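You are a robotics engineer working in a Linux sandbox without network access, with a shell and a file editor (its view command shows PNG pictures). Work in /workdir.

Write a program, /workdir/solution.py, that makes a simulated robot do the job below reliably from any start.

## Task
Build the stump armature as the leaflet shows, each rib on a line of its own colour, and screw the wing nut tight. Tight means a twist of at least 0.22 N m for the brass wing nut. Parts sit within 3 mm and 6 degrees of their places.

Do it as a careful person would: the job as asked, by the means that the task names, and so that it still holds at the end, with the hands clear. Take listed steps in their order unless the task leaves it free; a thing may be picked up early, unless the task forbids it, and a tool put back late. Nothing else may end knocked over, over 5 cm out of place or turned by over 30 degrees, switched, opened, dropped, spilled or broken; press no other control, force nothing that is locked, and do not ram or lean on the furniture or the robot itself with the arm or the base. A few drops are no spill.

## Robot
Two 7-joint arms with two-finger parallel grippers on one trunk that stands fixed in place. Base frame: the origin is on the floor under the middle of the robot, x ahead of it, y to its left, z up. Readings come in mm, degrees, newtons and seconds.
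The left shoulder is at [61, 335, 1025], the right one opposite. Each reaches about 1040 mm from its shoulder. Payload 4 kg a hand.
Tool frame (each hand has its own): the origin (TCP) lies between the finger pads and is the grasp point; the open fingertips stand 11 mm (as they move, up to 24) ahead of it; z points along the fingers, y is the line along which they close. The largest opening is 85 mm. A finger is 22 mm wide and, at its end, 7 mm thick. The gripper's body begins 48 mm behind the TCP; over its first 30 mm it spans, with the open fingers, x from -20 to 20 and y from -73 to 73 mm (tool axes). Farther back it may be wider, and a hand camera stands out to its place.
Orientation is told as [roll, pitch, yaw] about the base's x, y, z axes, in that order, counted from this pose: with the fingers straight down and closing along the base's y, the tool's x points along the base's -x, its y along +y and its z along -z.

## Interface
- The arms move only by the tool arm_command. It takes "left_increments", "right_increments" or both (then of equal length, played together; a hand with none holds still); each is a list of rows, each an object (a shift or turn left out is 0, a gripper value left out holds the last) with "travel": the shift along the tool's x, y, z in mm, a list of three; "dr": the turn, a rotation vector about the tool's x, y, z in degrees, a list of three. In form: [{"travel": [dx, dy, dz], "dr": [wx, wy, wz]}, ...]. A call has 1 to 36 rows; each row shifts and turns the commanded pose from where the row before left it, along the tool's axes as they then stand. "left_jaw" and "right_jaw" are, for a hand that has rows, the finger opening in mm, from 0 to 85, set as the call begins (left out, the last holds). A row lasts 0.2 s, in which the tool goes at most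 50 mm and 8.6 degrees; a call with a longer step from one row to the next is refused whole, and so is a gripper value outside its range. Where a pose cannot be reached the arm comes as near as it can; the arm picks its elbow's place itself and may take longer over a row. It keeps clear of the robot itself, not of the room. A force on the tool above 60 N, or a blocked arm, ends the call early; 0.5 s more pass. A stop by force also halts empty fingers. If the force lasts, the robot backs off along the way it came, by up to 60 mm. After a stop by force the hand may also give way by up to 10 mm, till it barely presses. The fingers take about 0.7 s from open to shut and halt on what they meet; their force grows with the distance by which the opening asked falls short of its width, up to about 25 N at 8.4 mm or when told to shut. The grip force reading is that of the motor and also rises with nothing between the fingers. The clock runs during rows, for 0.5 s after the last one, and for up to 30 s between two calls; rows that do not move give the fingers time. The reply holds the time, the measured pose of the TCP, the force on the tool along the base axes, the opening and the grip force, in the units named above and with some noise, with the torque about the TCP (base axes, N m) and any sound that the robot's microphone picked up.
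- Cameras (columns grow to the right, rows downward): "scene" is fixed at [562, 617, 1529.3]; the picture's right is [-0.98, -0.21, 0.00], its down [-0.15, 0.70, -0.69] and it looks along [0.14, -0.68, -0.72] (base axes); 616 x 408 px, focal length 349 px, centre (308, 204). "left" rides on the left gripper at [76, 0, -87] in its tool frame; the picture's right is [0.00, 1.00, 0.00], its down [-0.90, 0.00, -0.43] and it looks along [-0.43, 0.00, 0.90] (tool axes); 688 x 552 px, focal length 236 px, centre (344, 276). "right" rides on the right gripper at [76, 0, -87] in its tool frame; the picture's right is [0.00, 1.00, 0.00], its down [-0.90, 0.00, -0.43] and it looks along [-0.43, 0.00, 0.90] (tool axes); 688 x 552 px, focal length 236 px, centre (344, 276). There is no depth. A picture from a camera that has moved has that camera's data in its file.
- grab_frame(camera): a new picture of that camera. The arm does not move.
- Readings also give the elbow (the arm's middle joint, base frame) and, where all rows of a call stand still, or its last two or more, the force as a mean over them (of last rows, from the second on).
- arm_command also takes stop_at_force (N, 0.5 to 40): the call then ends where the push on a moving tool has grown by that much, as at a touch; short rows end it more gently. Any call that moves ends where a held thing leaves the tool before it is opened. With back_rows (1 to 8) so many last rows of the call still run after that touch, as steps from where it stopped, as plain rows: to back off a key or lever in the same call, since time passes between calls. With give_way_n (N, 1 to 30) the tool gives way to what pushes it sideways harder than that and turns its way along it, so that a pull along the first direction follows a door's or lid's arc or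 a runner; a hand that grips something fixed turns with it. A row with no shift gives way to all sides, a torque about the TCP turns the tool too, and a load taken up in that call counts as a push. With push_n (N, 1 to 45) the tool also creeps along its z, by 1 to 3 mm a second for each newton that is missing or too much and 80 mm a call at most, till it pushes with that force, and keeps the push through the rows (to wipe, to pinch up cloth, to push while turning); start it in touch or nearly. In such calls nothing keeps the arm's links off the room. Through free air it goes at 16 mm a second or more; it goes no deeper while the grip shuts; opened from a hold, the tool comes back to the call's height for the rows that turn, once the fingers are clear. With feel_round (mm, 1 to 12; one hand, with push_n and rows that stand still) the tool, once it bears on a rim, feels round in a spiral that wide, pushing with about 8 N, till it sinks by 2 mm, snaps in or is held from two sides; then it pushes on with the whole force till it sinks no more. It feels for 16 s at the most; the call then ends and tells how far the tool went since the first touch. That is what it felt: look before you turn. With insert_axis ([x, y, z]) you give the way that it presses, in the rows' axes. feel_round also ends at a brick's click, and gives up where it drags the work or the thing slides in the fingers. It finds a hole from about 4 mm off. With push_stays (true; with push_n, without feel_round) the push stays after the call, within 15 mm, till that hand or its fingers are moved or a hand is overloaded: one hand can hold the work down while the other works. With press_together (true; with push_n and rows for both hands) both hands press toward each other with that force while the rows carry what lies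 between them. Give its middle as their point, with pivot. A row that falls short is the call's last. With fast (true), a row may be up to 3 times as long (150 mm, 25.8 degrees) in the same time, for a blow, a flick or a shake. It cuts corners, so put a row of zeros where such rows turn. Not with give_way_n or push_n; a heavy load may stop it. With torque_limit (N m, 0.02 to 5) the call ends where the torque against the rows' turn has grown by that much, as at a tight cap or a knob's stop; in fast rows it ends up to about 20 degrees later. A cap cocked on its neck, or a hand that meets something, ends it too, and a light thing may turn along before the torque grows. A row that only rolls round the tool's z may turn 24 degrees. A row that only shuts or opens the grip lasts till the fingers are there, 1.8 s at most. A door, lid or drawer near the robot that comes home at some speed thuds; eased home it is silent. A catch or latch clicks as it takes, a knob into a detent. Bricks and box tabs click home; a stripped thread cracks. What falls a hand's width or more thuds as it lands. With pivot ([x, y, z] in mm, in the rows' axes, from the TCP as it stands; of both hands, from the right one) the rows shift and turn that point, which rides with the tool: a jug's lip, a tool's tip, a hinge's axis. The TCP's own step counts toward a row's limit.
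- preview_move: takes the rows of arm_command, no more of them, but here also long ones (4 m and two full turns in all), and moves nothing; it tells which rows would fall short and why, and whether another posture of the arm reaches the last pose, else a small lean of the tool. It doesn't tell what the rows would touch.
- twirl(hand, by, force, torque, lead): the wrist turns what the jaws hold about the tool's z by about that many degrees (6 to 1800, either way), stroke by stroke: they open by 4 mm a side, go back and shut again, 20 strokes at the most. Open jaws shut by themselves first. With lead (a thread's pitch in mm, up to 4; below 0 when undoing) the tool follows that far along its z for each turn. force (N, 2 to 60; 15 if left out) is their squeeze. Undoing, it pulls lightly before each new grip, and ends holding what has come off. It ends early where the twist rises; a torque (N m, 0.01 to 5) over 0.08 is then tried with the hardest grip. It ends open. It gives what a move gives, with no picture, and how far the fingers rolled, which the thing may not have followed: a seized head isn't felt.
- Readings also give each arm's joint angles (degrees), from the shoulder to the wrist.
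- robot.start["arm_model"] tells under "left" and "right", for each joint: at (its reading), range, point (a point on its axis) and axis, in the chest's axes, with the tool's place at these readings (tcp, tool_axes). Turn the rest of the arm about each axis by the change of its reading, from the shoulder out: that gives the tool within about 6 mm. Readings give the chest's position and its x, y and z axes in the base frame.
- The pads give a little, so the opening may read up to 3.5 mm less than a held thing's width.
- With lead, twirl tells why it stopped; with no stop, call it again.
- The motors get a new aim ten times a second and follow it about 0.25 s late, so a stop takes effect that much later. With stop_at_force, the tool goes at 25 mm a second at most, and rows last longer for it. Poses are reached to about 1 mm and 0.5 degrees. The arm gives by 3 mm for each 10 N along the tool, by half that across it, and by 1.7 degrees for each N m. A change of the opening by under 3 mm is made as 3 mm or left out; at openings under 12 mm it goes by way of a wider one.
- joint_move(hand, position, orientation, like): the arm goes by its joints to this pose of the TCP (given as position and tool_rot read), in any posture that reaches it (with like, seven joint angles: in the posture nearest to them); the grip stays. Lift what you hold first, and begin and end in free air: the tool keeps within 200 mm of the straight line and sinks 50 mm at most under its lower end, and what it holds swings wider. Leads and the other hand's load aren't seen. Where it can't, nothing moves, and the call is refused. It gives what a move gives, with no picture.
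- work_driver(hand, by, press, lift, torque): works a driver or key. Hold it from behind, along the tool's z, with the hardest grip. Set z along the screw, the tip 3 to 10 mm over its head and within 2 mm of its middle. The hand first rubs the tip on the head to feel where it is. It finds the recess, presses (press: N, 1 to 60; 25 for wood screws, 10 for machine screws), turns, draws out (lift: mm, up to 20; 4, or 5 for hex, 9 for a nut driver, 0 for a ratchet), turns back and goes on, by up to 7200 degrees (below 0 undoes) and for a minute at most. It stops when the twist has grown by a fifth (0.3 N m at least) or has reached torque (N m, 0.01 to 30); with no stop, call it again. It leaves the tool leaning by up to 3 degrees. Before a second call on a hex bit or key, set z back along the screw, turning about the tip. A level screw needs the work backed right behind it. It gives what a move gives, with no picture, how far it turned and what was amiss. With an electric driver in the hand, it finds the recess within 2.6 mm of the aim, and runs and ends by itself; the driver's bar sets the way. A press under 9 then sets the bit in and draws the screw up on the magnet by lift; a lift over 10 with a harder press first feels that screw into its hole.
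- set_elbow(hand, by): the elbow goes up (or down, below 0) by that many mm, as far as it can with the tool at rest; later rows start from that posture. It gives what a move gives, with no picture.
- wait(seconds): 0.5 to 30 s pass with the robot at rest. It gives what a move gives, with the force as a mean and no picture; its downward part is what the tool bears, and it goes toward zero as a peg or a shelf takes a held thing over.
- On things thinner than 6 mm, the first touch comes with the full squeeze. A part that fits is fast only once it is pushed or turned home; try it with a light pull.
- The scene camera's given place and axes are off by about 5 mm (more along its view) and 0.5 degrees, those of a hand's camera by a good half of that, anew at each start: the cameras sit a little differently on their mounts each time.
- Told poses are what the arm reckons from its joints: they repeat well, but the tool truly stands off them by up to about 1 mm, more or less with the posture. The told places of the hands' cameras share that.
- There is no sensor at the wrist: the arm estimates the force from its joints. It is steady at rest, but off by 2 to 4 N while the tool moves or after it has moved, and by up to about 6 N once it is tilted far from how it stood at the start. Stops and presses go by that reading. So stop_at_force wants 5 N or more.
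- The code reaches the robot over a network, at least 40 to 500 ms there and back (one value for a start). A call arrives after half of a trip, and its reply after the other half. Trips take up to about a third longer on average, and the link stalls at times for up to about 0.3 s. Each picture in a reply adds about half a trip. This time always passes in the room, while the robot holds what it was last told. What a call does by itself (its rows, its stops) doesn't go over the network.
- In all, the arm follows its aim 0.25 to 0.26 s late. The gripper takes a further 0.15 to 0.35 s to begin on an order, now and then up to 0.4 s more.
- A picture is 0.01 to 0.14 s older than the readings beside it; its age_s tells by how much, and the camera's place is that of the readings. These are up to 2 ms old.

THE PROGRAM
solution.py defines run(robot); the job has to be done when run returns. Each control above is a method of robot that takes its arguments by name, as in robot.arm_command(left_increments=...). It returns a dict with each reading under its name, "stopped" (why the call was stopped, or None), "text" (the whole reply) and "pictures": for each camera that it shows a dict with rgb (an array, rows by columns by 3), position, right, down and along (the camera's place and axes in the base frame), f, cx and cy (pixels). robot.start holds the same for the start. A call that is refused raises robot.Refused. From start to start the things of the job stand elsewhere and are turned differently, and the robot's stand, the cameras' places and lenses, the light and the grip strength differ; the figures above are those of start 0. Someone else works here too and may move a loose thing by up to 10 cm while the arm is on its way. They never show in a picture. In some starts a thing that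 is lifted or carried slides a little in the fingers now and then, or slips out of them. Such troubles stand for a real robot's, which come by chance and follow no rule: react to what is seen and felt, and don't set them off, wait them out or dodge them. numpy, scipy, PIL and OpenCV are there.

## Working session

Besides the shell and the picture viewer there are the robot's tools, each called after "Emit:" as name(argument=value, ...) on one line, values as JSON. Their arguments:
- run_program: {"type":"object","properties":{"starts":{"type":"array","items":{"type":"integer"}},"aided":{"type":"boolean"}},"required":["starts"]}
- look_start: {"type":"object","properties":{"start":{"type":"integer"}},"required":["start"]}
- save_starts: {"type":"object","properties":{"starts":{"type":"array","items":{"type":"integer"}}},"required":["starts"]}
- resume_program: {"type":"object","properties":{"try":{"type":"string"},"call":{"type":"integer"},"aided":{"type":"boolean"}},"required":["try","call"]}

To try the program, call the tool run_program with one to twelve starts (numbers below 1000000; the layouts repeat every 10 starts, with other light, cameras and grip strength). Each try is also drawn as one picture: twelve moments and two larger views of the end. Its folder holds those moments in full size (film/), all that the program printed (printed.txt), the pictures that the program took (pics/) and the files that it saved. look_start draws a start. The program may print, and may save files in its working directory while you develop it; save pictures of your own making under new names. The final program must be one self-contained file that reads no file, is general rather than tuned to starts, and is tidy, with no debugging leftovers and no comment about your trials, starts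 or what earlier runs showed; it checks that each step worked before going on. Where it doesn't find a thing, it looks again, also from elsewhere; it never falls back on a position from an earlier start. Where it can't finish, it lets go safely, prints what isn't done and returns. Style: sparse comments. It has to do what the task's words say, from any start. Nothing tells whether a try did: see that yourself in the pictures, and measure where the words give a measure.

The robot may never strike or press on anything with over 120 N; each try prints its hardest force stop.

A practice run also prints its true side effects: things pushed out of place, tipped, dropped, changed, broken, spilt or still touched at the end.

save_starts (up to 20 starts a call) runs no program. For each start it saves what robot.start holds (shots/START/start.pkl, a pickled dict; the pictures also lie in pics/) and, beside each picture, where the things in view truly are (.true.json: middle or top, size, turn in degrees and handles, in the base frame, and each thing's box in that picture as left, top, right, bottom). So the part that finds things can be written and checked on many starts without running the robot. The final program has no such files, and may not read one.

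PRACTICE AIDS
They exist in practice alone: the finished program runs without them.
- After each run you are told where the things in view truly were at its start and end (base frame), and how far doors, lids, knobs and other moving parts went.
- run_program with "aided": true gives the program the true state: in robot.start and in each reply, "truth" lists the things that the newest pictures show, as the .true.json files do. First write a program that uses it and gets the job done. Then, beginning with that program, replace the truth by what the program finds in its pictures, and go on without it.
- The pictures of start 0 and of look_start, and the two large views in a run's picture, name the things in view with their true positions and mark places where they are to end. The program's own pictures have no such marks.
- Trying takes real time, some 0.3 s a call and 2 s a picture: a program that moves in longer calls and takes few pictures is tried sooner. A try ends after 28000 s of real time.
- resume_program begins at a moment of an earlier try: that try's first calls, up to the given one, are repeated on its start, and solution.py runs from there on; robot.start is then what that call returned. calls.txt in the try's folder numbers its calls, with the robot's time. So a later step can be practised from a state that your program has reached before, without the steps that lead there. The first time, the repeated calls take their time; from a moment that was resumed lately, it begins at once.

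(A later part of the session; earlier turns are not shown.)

View /workdir/v/a.png

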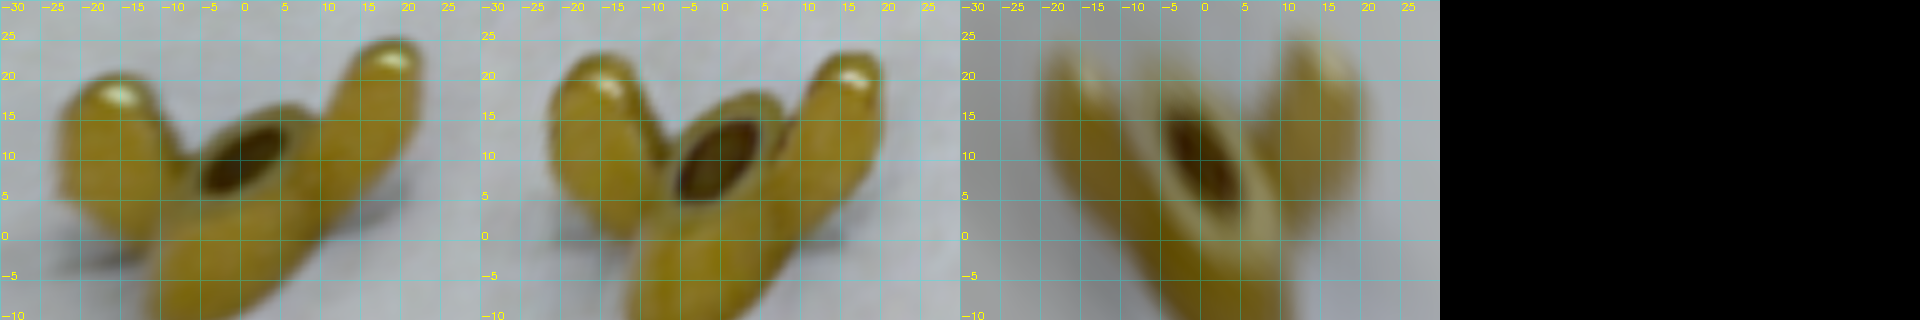

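```bash
cd /workdir; ls; ls src runs; cat mk.sh; wc -l src/*.py
```

```text
__pycache__
dv.py
geo.py
kin.py
ld.py
lib0.py
lib1.py
mk.sh
mont.py
mounts.pkl
pics
runs
shots
solution.py
src
start0
t1.py
t2.py
t3.py
t4.py
t5.py
t6.py
t7.py
t8.py
t9.py
v
runs:
002_start7
003_start7
004_start7
005_start7
006_start10
006_start11
006_start12
006_start13
006_start14
006_start15
006_start16
006_start18
007_start0
007_start3
008_start0
008_start3
009_start0
009_start1
009_start3
009_start6
009_start8

src:
a_head.py
b_arm.py
c_view.py
d_shape.py
e_find.py
j_job.py
y_explore.py
z_dev.py
#!/bin/sh
cd /workdir
if [ "$1" = final ]; then cat src/[a-y]_*.py | grep -v '#DEV' > solution.py; else cat src/[a-z]_*.py > solution.py; fi
python3 -m py_compile solution.py && wc -l solution.py
   70 src/a_head.py
  170 src/b_arm.py
   93 src/c_view.py
  204 src/d_shape.py
   65 src/e_find.py
  175 src/j_job.py
   33 src/y_explore.py
   31 src/z_dev.py
  841 total
```

```bash
cd /workdir; cat src/a_head.py src/b_arm.py src/c_view.py
```

```text
from functools import cached_property

import cv2
import numpy as np
from scipy import ndimage
from scipy.optimize import least_squares
from scipy.spatial.transform import Rotation as Rot

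TABLE = 740.0
DECK = 764.0
TIP = 929.0
UP = np.array([0.0, 0.0, 1.0])
FLIP = np.diag([-1.0, 1.0, -1.0])


class Failed(Exception):
    """The job cannot be finished."""


    """A step went wrong and has to be tried anew."""


def rot(axis, deg):
    c, s = np.cos(np.radians(deg)), np.sin(np.radians(deg))
    return np.array({'x': [[1, 0, 0], [0, c, -s], [0, s, c]],
                     'y': [[c, 0, s], [0, 1, 0], [-s, 0, c]],
                     'z': [[c, -s, 0], [s, c, 0], [0, 0, 1]]}[axis], float)


def spin(v):
    return Rot.from_rotvec(v, degrees=True).as_matrix()


def unspin(R):
    return Rot.from_matrix(R).as_rotvec(degrees=True)


def wrap(a, period=360.0):
    return (a + period / 2) % period - period / 2


def norm(v):
    return float(np.linalg.norm(v))


def unit(v):
    return np.asarray(v, float) / max(norm(v), 1e-9)


def way(az):
    return np.array([np.cos(np.radians(az)), np.sin(np.radians(az)), 0.0])


def azimuth(v):
    return float(np.degrees(np.arctan2(v[1], v[0])))


def at(p, z):
    return np.array([p[0], p[1], z], float)


def tool(az, tilt):
    """Tool axes with the camera towards az and the fingers tilted from straight down that way."""
    return rot('z', az) @ rot('y', -tilt) @ np.diag([1.0, -1.0, -1.0])


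def tip_reach(opening):
    return float(np.interp(opening, [12, 25, 40, 60, 85], [23.5, 23.2, 21.7, 18.0, 10.5]))

# ---------------------------------------------------------------- arms

class Arm:
    LIMITS = np.array([175, 126, 175, 145, 175, 117, 175.0])
    UPPER, FORE, HAND = 420.8, 314.3, 309.5

    def __init__(self, robot, side):
        self.robot, self.side = robot, side
        self.sign = 1 if side == 'left' else -1
        self.shoulder = np.array([60.0, 331.0 * self.sign, 1025.0])
        self.mount, self.wood = np.zeros(6), None
        self.base, self.yaw = None, None
        self.held = None
        self.read(robot.start)
        self.aim, self.aim_R = self.p, self.R
        C, M = camera_pose(robot.start['pictures'][side])
        self.camera = self.R.T @ (C - self.p), self.R.T @ M

    def read(self, reply):
        s = self.side
        self.reply = reply
        self.p = np.array(reply[s + '_position'], float)
        self.R = Rot.from_euler('xyz', reply[s + '_tool_rot'], degrees=True).as_matrix() @ FLIP
        self.force = np.array(reply[s + '_wrist_force'], float)
        self.width = reply[s + '_gripper_width']
        self.joints = np.array(reply[s + '_joint angles'], float)
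        self.stopped = reply['stopped']

    def check_hold(self):
        if self.held and self.width < 3:
            thing, self.held = self.held, None
            raise Again(f'the {thing.kind.name} slipped out')

    def facing(self, p):
        return azimuth(np.asarray(p) - self.shoulder)

    def postures(self, p, R):
        """Elbow-up joint angles for a pose, each with a cost that grows near the limits of the arm."""
        wrist = p - self.HAND * R[:, 2]
        a, b, d = self.UPPER, self.FORE, norm(wrist - self.shoulder)
        if not 250 < d < 728:
            return []
        n = (wrist - self.shoulder) / d
        up = unit(UP - n * n[2])
        along = (a * a - b * b + d * d) / (2 * d)
        found = []
        for swivel in range(-60, 61, 15):
            out = up * np.cos(np.radians(swivel)) + np.cross(n, up) * np.sin(np.radians(swivel))
            u = (n * along + np.sqrt(a * a - along ** 2) * out) / a
            q1, q2 = azimuth(u), np.degrees(np.arccos(u[2]))
            A = rot('z', q1) @ rot('y', q2)
            g = A.T @ (n * d - u * a) / b
            q3, q4 = azimuth(g), np.degrees(np.arccos(g[2]))
            M = (A @ rot('z', q3) @ rot('y', q4)).T @ R @ np.diag([-1.0, -1.0, 1.0])
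            q5, q6, q7 = azimuth(M[:, 2]), np.degrees(np.arccos(M[2, 2])), azimuth([-M[2, 0], M[2, 1]])
            for w in ((q5, q6, q7), (wrap(q5 + 180), -q6, wrap(q7 + 180))):
                q = np.array([-q1, q2, q3, q4, *w]) * [self.sign, 1, self.sign, 1, self.sign, 1, self.sign]
                cramp = np.sum(np.maximum(0, 20 - self.LIMITS + abs(q)) ** 2) / 60 + max(0, d - 700) ** 2 / 150
                found.append((abs(swivel) / 30 + abs(q[4]) / 90 + cramp, q))
        return found

    def strain(self, p, R):
        return min((cost for cost, _ in self.postures(p, R)), default=1e3)

    def jump(self, p, R):
        rpy = Rot.from_matrix(R @ FLIP).as_euler('xyz', degrees=True)
        for _, like in sorted(self.postures(p, R), key=lambda c: c[0] + abs(c[1] - self.joints).sum() / 500)[:4]:
            try:
                self.read(self.robot.joint_move(hand=self.side, position=p.tolist(), orientation=rpy.tolist(),
                                                like=like.tolist()))
            except self.robot.Refused:
                log('REFUSED', p, self.joints, like)  #DEV
                continue
            self.aim, self.aim_R = (self.p, self.R) if self.stopped else (p, R)
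            trace(self, 'jump', p, R)  #DEV
            self.check_hold()
            return not self.stopped
        return self.go((p, R))

    def between(self, p0, R0, p1, R1, step, turn):
        """Poses along a straight line; the wrist turns the way that keeps its last joint in range."""
        az0, az1 = (azimuth(R[:, 0] + np.cross(UP, R[:, 1])) for R in (R0, R1))
        f0, f1 = self.facing(p0), self.facing(p1)
        rel0 = wrap(az0 - f0)
        if abs(rel0) > 140 and rel0 * self.sign * self.joints[6] > 0 and p0 is self.aim:
            rel0 -= 360 * np.sign(rel0)
        d_az = f1 + wrap(az1 - f1) - f0 - rel0
        if abs(wrap(d_az)) < 25:
            d_az = wrap(d_az)
        rest0 = rot('z', -az0) @ R0
        lean = unspin(rot('z', -az1) @ R1 @ rest0.T)
        n = int(max(1, np.ceil(norm(p1 - p0) / step), np.ceil((abs(d_az) + norm(lean)) / turn)))
        return [(p0 + (p1 - p0) * k, rot('z', az0 + d_az * k) @ spin(lean * k) @ rest0)
                for k in np.arange(1, n + 1) / n]

    def play(self, poses, jaw=None, **options):
        for i in range(0, len(poses), 36):
            rows = []
            for p, R in poses[i:i + 36]:
                rows.append({'travel': (self.aim_R.T @ (p - self.aim)).tolist(),
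                             'dr': unspin(self.aim_R.T @ R).tolist()})
                self.aim, self.aim_R = p, R
            call = {self.side + '_increments': rows, **options}
            if jaw is not None and i == 0:
                call[self.side + '_jaw'] = float(jaw)
            self.read(self.robot.arm_command(**call))
            if self.stopped or options.keys() & {'push_n', 'give_way_n'}:
                self.aim, self.aim_R = self.p, self.R
                break
        trace(self, 'play', *poses[-1], options)  #DEV
        self.check_hold()
        return not self.stopped

    def go(self, *stops, jaw=None, step=40.0, turn=8.0, **options):
        """Move through stops, each a position or a (position, axes) pair; False if something stopped the arm."""
        poses, p0, R0 = [], self.aim, self.aim_R
        for stop in stops:
            p1, R1 = stop if isinstance(stop, tuple) else (stop, R0)
            p1 = np.array(p1, float)
            poses += self.between(p0, R0, p1, R1, step, turn)
            p0, R0 = p1, R1
        done = self.play(poses, jaw, **options)
        if done and not options and norm(self.p - self.aim) < 12:
            trust = 0.5 if norm(self.p - self.aim) < 1.5 else 0.85
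            self.aim = self.aim + trust * (self.p - self.aim)
            self.aim_R = spin(trust * unspin(self.R @ self.aim_R.T)) @ self.aim_R
        return done

    def travel(self, p, R, over=980.0, jaw=None):
        """Up to the height over, across by the joints, and down."""
        if norm(at(p - self.aim, 0)) > 60 or norm(unspin(R @ self.aim_R.T)) > 25:
            if self.aim[2] < over - 12:
                self.go(at(self.aim, over))
            self.jump(at(p, max(p[2], over)), R)
        if norm(self.p - p) > 2 or jaw is not None or norm(unspin(R @ self.R.T)) > 1:
            self.go((p, R), jaw=jaw)

    def settle(self, p, R, within=0.6):
        for _ in range(3):
            if norm(self.p - p) < within and norm(unspin(self.R @ R.T)) < 0.6:
                break
            self.go((p, R))

    def grip(self, opening):
        if opening:
            self.held = None
        self.play([(self.aim, self.aim_R)], opening)

    def look(self):
        pic = self.robot.grab_frame(camera=self.side)['pictures'][self.side]
        C, M = camera_pose(pic)
        self.R = spin(unspin(M @ self.camera[1].T))
        self.p = C - self.R @ self.camera[0]
        view = View(pic, self)
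        keep(view, self)  #DEV
        return view


def clearance(p, R, opening, points):
    """The least distance of the hand at a pose from the points."""
    tip, y = tip_reach(opening), opening / 2
    boxes = np.array([(-11, 11, y, y + 7, tip - 9, tip), (-11, 11, y, y + 11, tip - 36, tip - 9),
                      (-20, 20, y - 6, y + 13, -80, tip - 37), (-14, 14, y, y + 33, -80, tip - 43),
                      (-38, 38, 0, 45, -130, -72), (-52, 86, 0, 20, -126, -82), (-46, 46, 0, 46, -330, -126)])
    q = (points - p) @ R
    q[:, 1] = abs(q[:, 1])
    outside = np.maximum(0, np.maximum(boxes[:, None, ::2] - q, q - boxes[:, None, 1::2]))
    return float(np.sqrt((outside ** 2).sum(2).min(initial=1e4)))


# ---------------------------------------------------------------- pictures

def lookup(image, uv, outside=0.0):
    flat = np.asarray(uv, np.float32).reshape(-1, 2)
    n = len(flat)
    grid = np.pad(flat, ((0, -n % 512 or 512), (0, 0))).reshape(-1, 512, 2)
    found = cv2.remap(image, grid, None, cv2.INTER_LINEAR, borderValue=(outside,) * 3)
    return found.reshape(-1, *image.shape[2:])[:n].reshape(np.shape(uv)[:-1] + image.shape[2:])


def camera_pose(pic):
    return np.array(pic['position'], float), np.array([pic[k] for k in ('right', 'down', 'along')], float).T


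class View:
    """A picture of a hand camera; colours are taken relative to the table's."""

    def __init__(self, pic, arm):
        self.p, self.R, self.width = arm.p, arm.R, arm.width
        self.f, self.mid = pic['f'], np.array([pic['cx'], pic['cy']]) - 0.5
        self.told = camera_pose(pic)
        self.remount(arm.mount)
        rgb = cv2.GaussianBlur(np.asarray(pic['rgb'], np.float32), (0, 0), 0.7)
        self.free = self.past_hand(rgb.shape[:2])
        if arm.wood is None:
            uv = self.project(np.mgrid[540:820:8, -500:400:8, TABLE:TABLE + 1].reshape(3, -1).T)
            arm.wood = np.median(lookup(rgb, uv)[lookup(self.free, uv) > 0.9], axis=0)
        rgb = rgb / arm.wood
        self.rgb = rgb / np.percentile(rgb[::4, ::4, 1][self.free[::4, ::4] > 0], 70).astype(np.float32)
        r, g, b = np.log(cv2.GaussianBlur(self.rgb, (0, 0), 0.6) + 0.06).transpose(2, 0, 1)
        self.warm, self.cool, self.light = r - g, b - g, g

    @cached_property
    def steep(self):
        """How much of an edge lies at or next to each pixel, for eight ways across it."""
        level = cv2.blur(self.rgb.mean(2), (7, 7)) + 0.4
        gx, gy = (cv2.Sobel(self.rgb, cv2.CV_32F, *d, scale=1 / 8) for d in ((1, 0), (0, 1)))
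        xx, xy, yy = ((a * b).sum(2) for a, b in ((gx, gx), (gx, gy), (gy, gy)))
        strength = np.sqrt(xx + yy) / level
        strength = np.clip((strength - 0.02) / 0.06, 0, 1) ** 0.7 * np.minimum(1, strength / cv2.dilate(strength + 1e-6, np.ones((5, 5)))) ** 2
        angle = np.arctan2(2 * xy, xx - yy)
        return np.array([cv2.dilate(strength * np.maximum(0, np.cos(angle - k * np.pi / 4)), np.ones((2, 2))) * self.free
                         for k in range(8)])

    def tint(self, name):
        dim = cv2.morphologyEx(self.light, cv2.MORPH_CLOSE, np.ones((61, 61))) - self.light
        sign = {'red': (self.warm - 0.3) / 0.15, 'blue': np.minimum(self.cool - 0.3, -self.warm * 1.5 - 0.1) / 0.15,
                'green': np.minimum(-self.warm - 0.25, 0.5 - self.cool) / 0.15,
                'grey': np.minimum((dim - 0.3) / 0.3, (0.25 - abs(self.warm)) / 0.1),
                'brown': np.minimum(self.warm - 0.06, 0.42 - self.warm) / 0.06,
                'brass': (-self.cool - 0.15) / 0.15,
                'pale': np.minimum(0.2 - abs(self.warm), 0.25 - abs(self.cool)) / 0.08}[name]
        return np.clip(sign, 0, 1)

    def remount(self, mount):
        self.C = self.told[0] + self.R @ mount[:3]
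        self.M = spin(self.R @ mount[3:]) @ self.told[1]

    def project(self, P):
        q = (np.asarray(P, float) - self.C) @ self.M
        return self.mid + self.f * q[..., :2] / np.maximum(q[..., 2:], 1e-3)

    def ray(self, uv):
        q = (np.asarray(uv, float) - self.mid) / self.f
        return np.concatenate([q, np.ones_like(q[..., :1])], -1) @ self.M.T

    def hit(self, uv, z):
        d = self.ray(uv)
        return self.C + d * (z - self.C[2]) / np.minimum(d[..., 2:], -1e-3)

    def past_hand(self, shape):
        free = np.ones(shape, np.float32)
        free[int(self.mid[1] + 0.8 * self.f):] = free[:2] = free[:, :2] = free[:, -2:] = 0
        tip, y = tip_reach(self.width), self.width / 2
        parts = [[(38, 0, -75), (38, 45, -75), (18, 0, -48), (18, 30, -48), (-30, 0, -48), (-30, 45, -75)],
                 [(x, y + dy, tip + dz) for x in (-12, 12) for dy, dz in ((-1, 1), (9, 1), (-1, -40), (17, -40))],
                 [(x, v, z) for x in (-20, 20) for v, z in ((y, tip - 42), (y + 26, tip - 46), (8, -80), (70, -80))]]
        for side in (1, -1):
            for part in parts:
                uv = self.project(self.p + np.array(part) * [1, side, 1] @ self.R.T)
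                cv2.fillConvexPoly(free, cv2.convexHull(np.round(uv).astype(np.int32)), 0)
        return free

    def sees(self, P):
        return lookup(self.free, self.project(P)) > 0.9

    def plan(self, image, z, box, cell):
        """The image as it lies on the level z; rows run along x and columns along y."""
        x, y = np.mgrid[box[0]:box[1]:cell, box[2]:box[3]:cell]
        uv = self.project(np.stack([x, y, np.full(x.shape, z)], -1))
        return cv2.remap(image, uv.astype(np.float32), None, cv2.INTER_LINEAR)
```

```bash
cd /workdir; cat src/d_shape.py src/e_find.py
```

```text
# ---------------------------------------------------------------- shapes and their fit to pictures

def ring(radius, sides=36, start=0.0):
    return np.array([radius * way(start + a)[:2] for a in np.arange(sides) * 360 / sides])


def prism(outline, low, high, origin=(0, 0, 0), axes=np.eye(3), hole=False):
    return np.array(outline, float), low, high, np.array(origin, float), np.array(axes, float), hole


class Shape:
    """A union of prisms (outlines run counterclockwise; a prism of no height is paint)."""

    def __init__(self, *prisms, pitch=2.5):
        rows = []
        for outline, low, high, origin, axes, hole in prisms:
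            corners = np.pad(outline, ((0, 0), (0, 1)))
            sides = np.roll(corners, -1, 0) - corners
            normals = np.array([unit(np.cross(s, UP)) for s in sides]) * (-1 if hole else 1)
            local = []
            for i, (corner, side, normal) in enumerate(zip(corners, sides, normals)):
                for z, face in ((high, UP), (low, -UP))[:1 + (high > low)]:
                    for k in self.spread(norm(side), pitch):
                        local.append([corner + k * side + z * UP, unit(side), face, normal if high > low else face, 0])
                if high > low and not hole:
                    for k in self.spread(high - low, pitch):
                        local.append([corner + (low + k * (high - low)) * UP, UP, normal, normals[i - 1],
                                      normal @ normals[i - 1] > 0.9])
            rows += [np.concatenate([origin + axes @ r[0], *(axes @ v for v in r[1:4]), r[4:]]) for r in local]
        self.points, self.tangents, self.n1, self.n2, smooth = np.split(np.array(rows), [3, 6, 9, 12], 1)
        self.smooth = smooth[:, 0] > 0
        self.middle = (self.points.min(0) + self.points.max(0)) / 2
        self.corner = np.floor(self.points.min(0)) - 2
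        cells = self.corner + np.moveaxis(np.indices((self.points.max(0) + 4 - self.corner).astype(int)), 0, -1)
        solid = np.zeros(cells.shape[:3], bool)
        for outline, low, high, origin, axes, hole in prisms:
            q = (cells - origin) @ axes
            stencil = cv2.fillPoly(np.zeros((1200, 1200), np.uint8), [np.round(outline * 4 + 600).astype(np.int32)], 1)
            i = np.clip(np.round(q[..., :2] * 4 + 600).astype(int), 0, 1199)
            within = (stencil[i[..., 1], i[..., 0]] > 0) & (q[..., 2] >= low) & (q[..., 2] <= high) & (high > low)
            solid = solid & ~within if hole else solid | within
        self.solid = ndimage.binary_erosion(solid)
        self.body = np.random.default_rng(0).permutation(cells[self.solid])[:200]

    @staticmethod
    def spread(length, pitch):
        n = max(1, round(length / pitch))
        return (np.arange(n) + 0.5) / n

    def covers(self, P, eye):
        """Whether the shape lies between the points and the eye, all in its own frame."""
        d = (eye - P) / np.linalg.norm(eye - P, axis=1, keepdims=True)
        i = np.round(P[:, None] + d[:, None] * np.geomspace(1.5, 130, 36)[:, None] - self.corner).astype(int)
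        return self.solid[tuple(np.moveaxis(np.clip(i, 0, np.array(self.solid.shape) - 1), -1, 0))].any(1)

    def edges(self, view, p, R, masked=True):
        eye = (view.C - p) @ R
        a, b = (np.sum((eye - self.points) * n, 1) > 0 for n in (self.n1, self.n2))
        shown = np.flatnonzero(np.where(self.smooth, a ^ b, a | b))
        if masked:
            shown = shown[view.sees(p + self.points[shown] @ R.T)]
        shown = shown[~self.covers(self.points[shown], eye)]
        return self.points[shown], self.tangents[shown]


def across(view, P, T):
    """Where edge points lie in the picture, and the way across each edge there."""
    uv = view.project(P)
    t = view.project(P + 0.5 * T) - uv
    return uv, t[:, ::-1] * [1, -1] / (np.linalg.norm(t, axis=1, keepdims=True) + 1e-9)


def matches(view, P, T, reach):
    """The best edge within reach (pixels) of each point: its place, its normal and the trust in it."""
    uv, n = across(view, P, T)
    s = np.arange(-reach - 1, reach + 1.1, 0.5)
    line = uv[:, None] + n[:, None] * s[:, None]
    profile = sum(lookup(view.rgb, line + k * n[:, None, ::-1] * [1, -1]) for k in (-1, 0, 1)) / 3
    steep = np.linalg.norm(profile[:, 2:] - profile[:, :-2], axis=2) / (profile.mean((1, 2))[:, None] + 0.4)
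    a, b, c, s = steep[:, :-2], steep[:, 1:-1], steep[:, 2:], s[2:-2]
    worth = np.minimum(b, 0.1 + 0.3 * b) * ((b >= a) & (b > c)) * np.exp(-0.7 * (s / reach) ** 2)
    k = worth.argmax(1)
    a, b, c, worth = (v[np.arange(len(k)), k] for v in (a, b, c, worth))
    offset = s[k] + 0.25 * (a - c) / np.minimum(a - 2 * b + c, -1e-6) * (worth > 0)
    return uv + n * offset[:, None], n, np.clip((b - 0.02) / 0.04, 0, 1) * (worth > 0)


def pad_edges():
    inner, outer, corner, heel, face, tip = 44.05, 49.1, 7.7, -26.35, 42.7, 11.15
    ends = np.array([[(11, inner, heel), (11, inner, corner)], [(11, outer, 0), (11, outer, corner)],
                     [(11, inner, corner), (11, outer, corner)], [(11, inner, heel), (11, outer, heel)],
                     [(-11, face, -17), (-11, face, corner)], [(-11, face, tip), (11, face, tip)]])
    ends = np.concatenate([ends, ends * [1, -1, 1]])
    return np.array([(a + k * (b - a), unit(b - a)) for a, b in ends for k in np.linspace(0.2, 0.8, 8)]).swapaxes(0, 1)


def fit(shape, views, p, R, slack, reaches=(5, 3, 2, 2), frame=np.eye(3), arm=None, pads=False):
    """Move a pose onto the edges in the views; slack bounds its shifts and turns along the frame's axes.

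    With an arm, the mount of its camera is found as well. Returns the pose and the share of edges met.
    """
    slack = np.concatenate([slack, [6, 6, 10, 0.6, 0.6, 0.6] if arm else np.zeros(6)])
    axes = np.flatnonzero(slack)
    x = np.concatenate([np.zeros(6), arm.mount if arm else np.zeros(6)])

    def pose(x):
        for view in views if arm else ():
            view.remount(x[6:])
        return p + frame @ x[:3], spin(frame @ x[3:6]) @ R

    def misses(x):
        q, Q = pose(x)
        return np.concatenate([np.sum((v.project(P if fixed else q + P @ Q.T) - uv) * n, 1)
                               for v, fixed, P, uv, n, _ in found])

    for reach in reaches:
        q, Q = pose(x)
        seen = [(v, *shape.edges(v, q, Q)) for v in views]
        found = [(v, False, P, *matches(v, q + P @ Q.T, T @ Q.T, reach)) for v, P, T in seen if len(P) > 4]
        if not found:
            return p, R, 0.0
        for v in views if pads else ():
            P, T = pad_edges() @ v.R.T
            found.append((v, True, v.p + P, *matches(v, v.p + P, T, reach)))
        trust = np.concatenate([f[-1] for f in found])
        e = misses(x)
        J = np.array([(misses(x + 0.05 * np.eye(12)[i]) - e) / 0.05 for i in axes]).T.reshape(len(e), -1)
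        step, prior = np.zeros(len(axes)), 16 / slack[axes] ** 2
        for scale in (0.6 * reach, 0.4 * reach, 0.25 * reach, 0.25 * reach):
            w = trust / (1 + ((e + J @ step) / scale) ** 2)
            step = -np.linalg.solve(J.T @ (J * w[:, None]) + np.diag(prior), J.T @ (w * e) + prior * x[axes])
        x[axes] += step
    if arm:
        arm.mount = x[6:]
    return *pose(x), float(np.mean(trust * (abs(misses(x)) < 1.2)))


def scan(view, shape, poses, area, tints=(), keep=6):
    """The likeliest places in an area (x0, x1, y0, y1) for a shape in any of the poses (height, axes).

    Each of the tints is a map of a colour, with the points of the shape that bear that colour.
    """
    hits = []
    size = np.array(view.free.shape[::-1]) - 1
    tiles = [np.linspace(a, b, int(np.ceil((b - a) / 70)) + 1) for a, b in (area[:2], area[2:])]
    for x0, x1 in zip(tiles[0], tiles[0][1:]):
        for y0, y1 in zip(tiles[1], tiles[1][1:]):
            for z, R in poses:
                middle = np.array([(x0 + x1) / 2, (y0 + y1) / 2, z])
                depth = (middle + R @ shape.middle - view.C) @ view.M[:, 2]
                cell = 2.0 * max(depth, 100) / view.f
                x, y = np.mgrid[x0:x1:cell, y0:y1:cell]
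                places = np.stack([x.ravel(), y.ravel(), np.full(x.size, z)], 1)

                def pixels(P):
                    uv = view.project(places[:, None] + P @ R.T)
                    return np.clip(np.round(uv), 0, size).astype(int).transpose(2, 0, 1)[::-1]

                colour = np.ones(len(places))
                for tint, P in tints:
                    v, u = pixels(P[::len(P) // 24 + 1])
                    colour *= (tint * view.free)[v, u].sum(1) / np.maximum(view.free[v, u].sum(1), 0.5 * v.shape[1])
                places, colour = places[colour > 0.25], colour[colour > 0.25]
                if depth < 60 or not len(places):
                    continue
                P, T = shape.edges(view, middle, R, masked=False)
                some = np.random.default_rng(0).permutation(len(P))[:90]
                n = across(view, middle + P[some] @ R.T, T[some] @ R.T)[1]
                v, u = pixels(P[some])
                steep = view.steep[np.round(np.arctan2(n[:, 1], n[:, 0]) * 8 / np.pi).astype(int) % 8, v, u]
                score = colour * steep.sum(1) / np.maximum(view.free[v, u].sum(1), 0.7 * len(some))
                for _ in range(2):
                    k = score.argmax()
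                    hits.append((score[k], places[k], R))
                    score = score * (np.linalg.norm(places - places[k], axis=1) > 14)
    best = []
    for score, p, R in sorted(hits, key=lambda hit: -hit[0]):
        if len(best) < keep and all(norm(p + R @ shape.middle - q - Q @ shape.middle) > 14 for _, q, Q in best):
            best.append((score, p, R))
    return best


def slotted(radius):
    mouth = np.sqrt(radius ** 2 - 49)
    side = [(34, 4.9), (mouth - 3.5, 4.9), (mouth, 7)]
    gap = np.degrees(np.arcsin(7 / radius))
    tooth = [(x, -y) for x, y in side[::-1]] + side + [radius * way(a)[:2] for a in np.linspace(gap, 60 - gap, 9)[1:-1]]
    outline = np.concatenate([np.array(tooth) @ rot('z', a)[:2, :2].T for a in range(0, 360, 60)])
    return Shape(prism(outline, 0, 8.5), prism(ring(13.5), 8.5, 24), prism(ring(7.2, 6, 30), 0, 24, hole=True))


def box(x0, x1, y0, y1):
    return [(x0, y0), (x1, y0), (x1, y1), (x0, y1)]


LINES = Shape(*(prism(box(58.2, 104.85, -6.35, 6.35), 0, 0, axes=rot('z', a)) for a in range(0, 360, 60)))
LARGE, SMALL = slotted(56), slotted(46)
SPACER = Shape(prism(ring(12), 0, 20), prism(ring(7.65, 24), 0, 20, hole=True))
CAP = Shape(prism(ring(41, 48), 0, 13.5), prism(ring(13.5), 13.5, 29), prism(ring(3.9, 12), 0, 29, hole=True))
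STUB = Shape(prism(ring(9.4, 24), 0, 45))
FLAT = np.array([15, 15, 0, 0, 0, 15.0])
ROUND = np.array([15, 15, 0, 0, 0, 0.0])


# ---------------------------------------------------------------- finding things

class Kind:
    """period: the turn after which it looks the same; span: its width in the grip; floor: what the fingers stay above."""

    def __init__(self, name, shape, tint, period=None, span=0.0, floor=0.0):
        self.name, self.shape, self.tint, self.period = name, shape, tint, period
        self.span, self.floor, self.height = span, floor, shape.points[:, 2].max()


class Thing:
    def __init__(self, kind, p, R):
        self.kind, self.p, self.R = kind, p, R

    @property
    def yaw(self):
        return azimuth(self.R[:, 0])

    @property
    def middle(self):
        return self.p + self.R @ self.kind.shape.middle

    @property
    def cloud(self):
        return self.p + np.concatenate([self.kind.shape.points, self.kind.shape.body]) @ self.R.T


def around(p, reach):
    return p[0] - reach, p[0] + reach, p[1] - reach, p[1] + reach


def refine(views, kind, p, R, slack, frame=np.eye(3), reaches=(4, 3, 2, 2)):
    """The best fit near a pose; a slotted disc is tried at every turn."""
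    turns = range(-30, 30, 10) if kind.period == 60 else [0]
    return max((fit(kind.shape, views, p, R @ rot('z', a), slack, reaches, frame) for a in turns), key=lambda f: f[2])


def spot(view, kind, area, z=TABLE + 1):
    """The things of a kind that stand in an area, the surest first."""
    poses = [(z, rot('z', a)) for a in range(0, kind.period or 1, 10)]
    found = []
    for score, p, R in scan(view, kind.shape, poses, area, [(view.tint(kind.tint), kind.shape.body)]):
        if score > 0.25:
            p, R, met = refine([view], kind, p, R, [15, 15, 0, 0, 0, 15 if kind.period else 0])
            log('spot', kind.name, p, azimuth(R[:, 0]), score, met)  #DEV
            if score + met > 1.05:
                found.append((score + met, Thing(kind, p, R)))
    return [thing for _, thing in sorted(found, key=lambda f: -f[0])]


def spot_base(view):
    marks = [np.array([r * way(a) for a in range(first, 360, 120) for r in (66, 76, 86, 96)]) for first in (0, 60)]
    tints = [(view.tint(name), P) for name, P in zip(('red', 'blue'), marks)]
    for _, p, R in scan(view, LINES, [(DECK, rot('z', a)) for a in range(0, 120, 5)], (560, 840, -280, 70), tints, 1):
        p, R, met = fit(LINES, [view], p, R, [30, 30, 8, 0, 0, 30], (6, 4, 3, 2))
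        if met > 0.6:
            return p, R


SPACERS = Kind('spacer', SPACER, 'grey', span=24)
LARGE_DISC = Kind('large disc', LARGE, 'pale', 60, span=27, floor=8.5)
SMALL_DISC = Kind('small disc', SMALL, 'pale', 60, span=27, floor=8.5)
CROWN = Kind('cap', CAP, 'green', span=27, floor=13.5)
```

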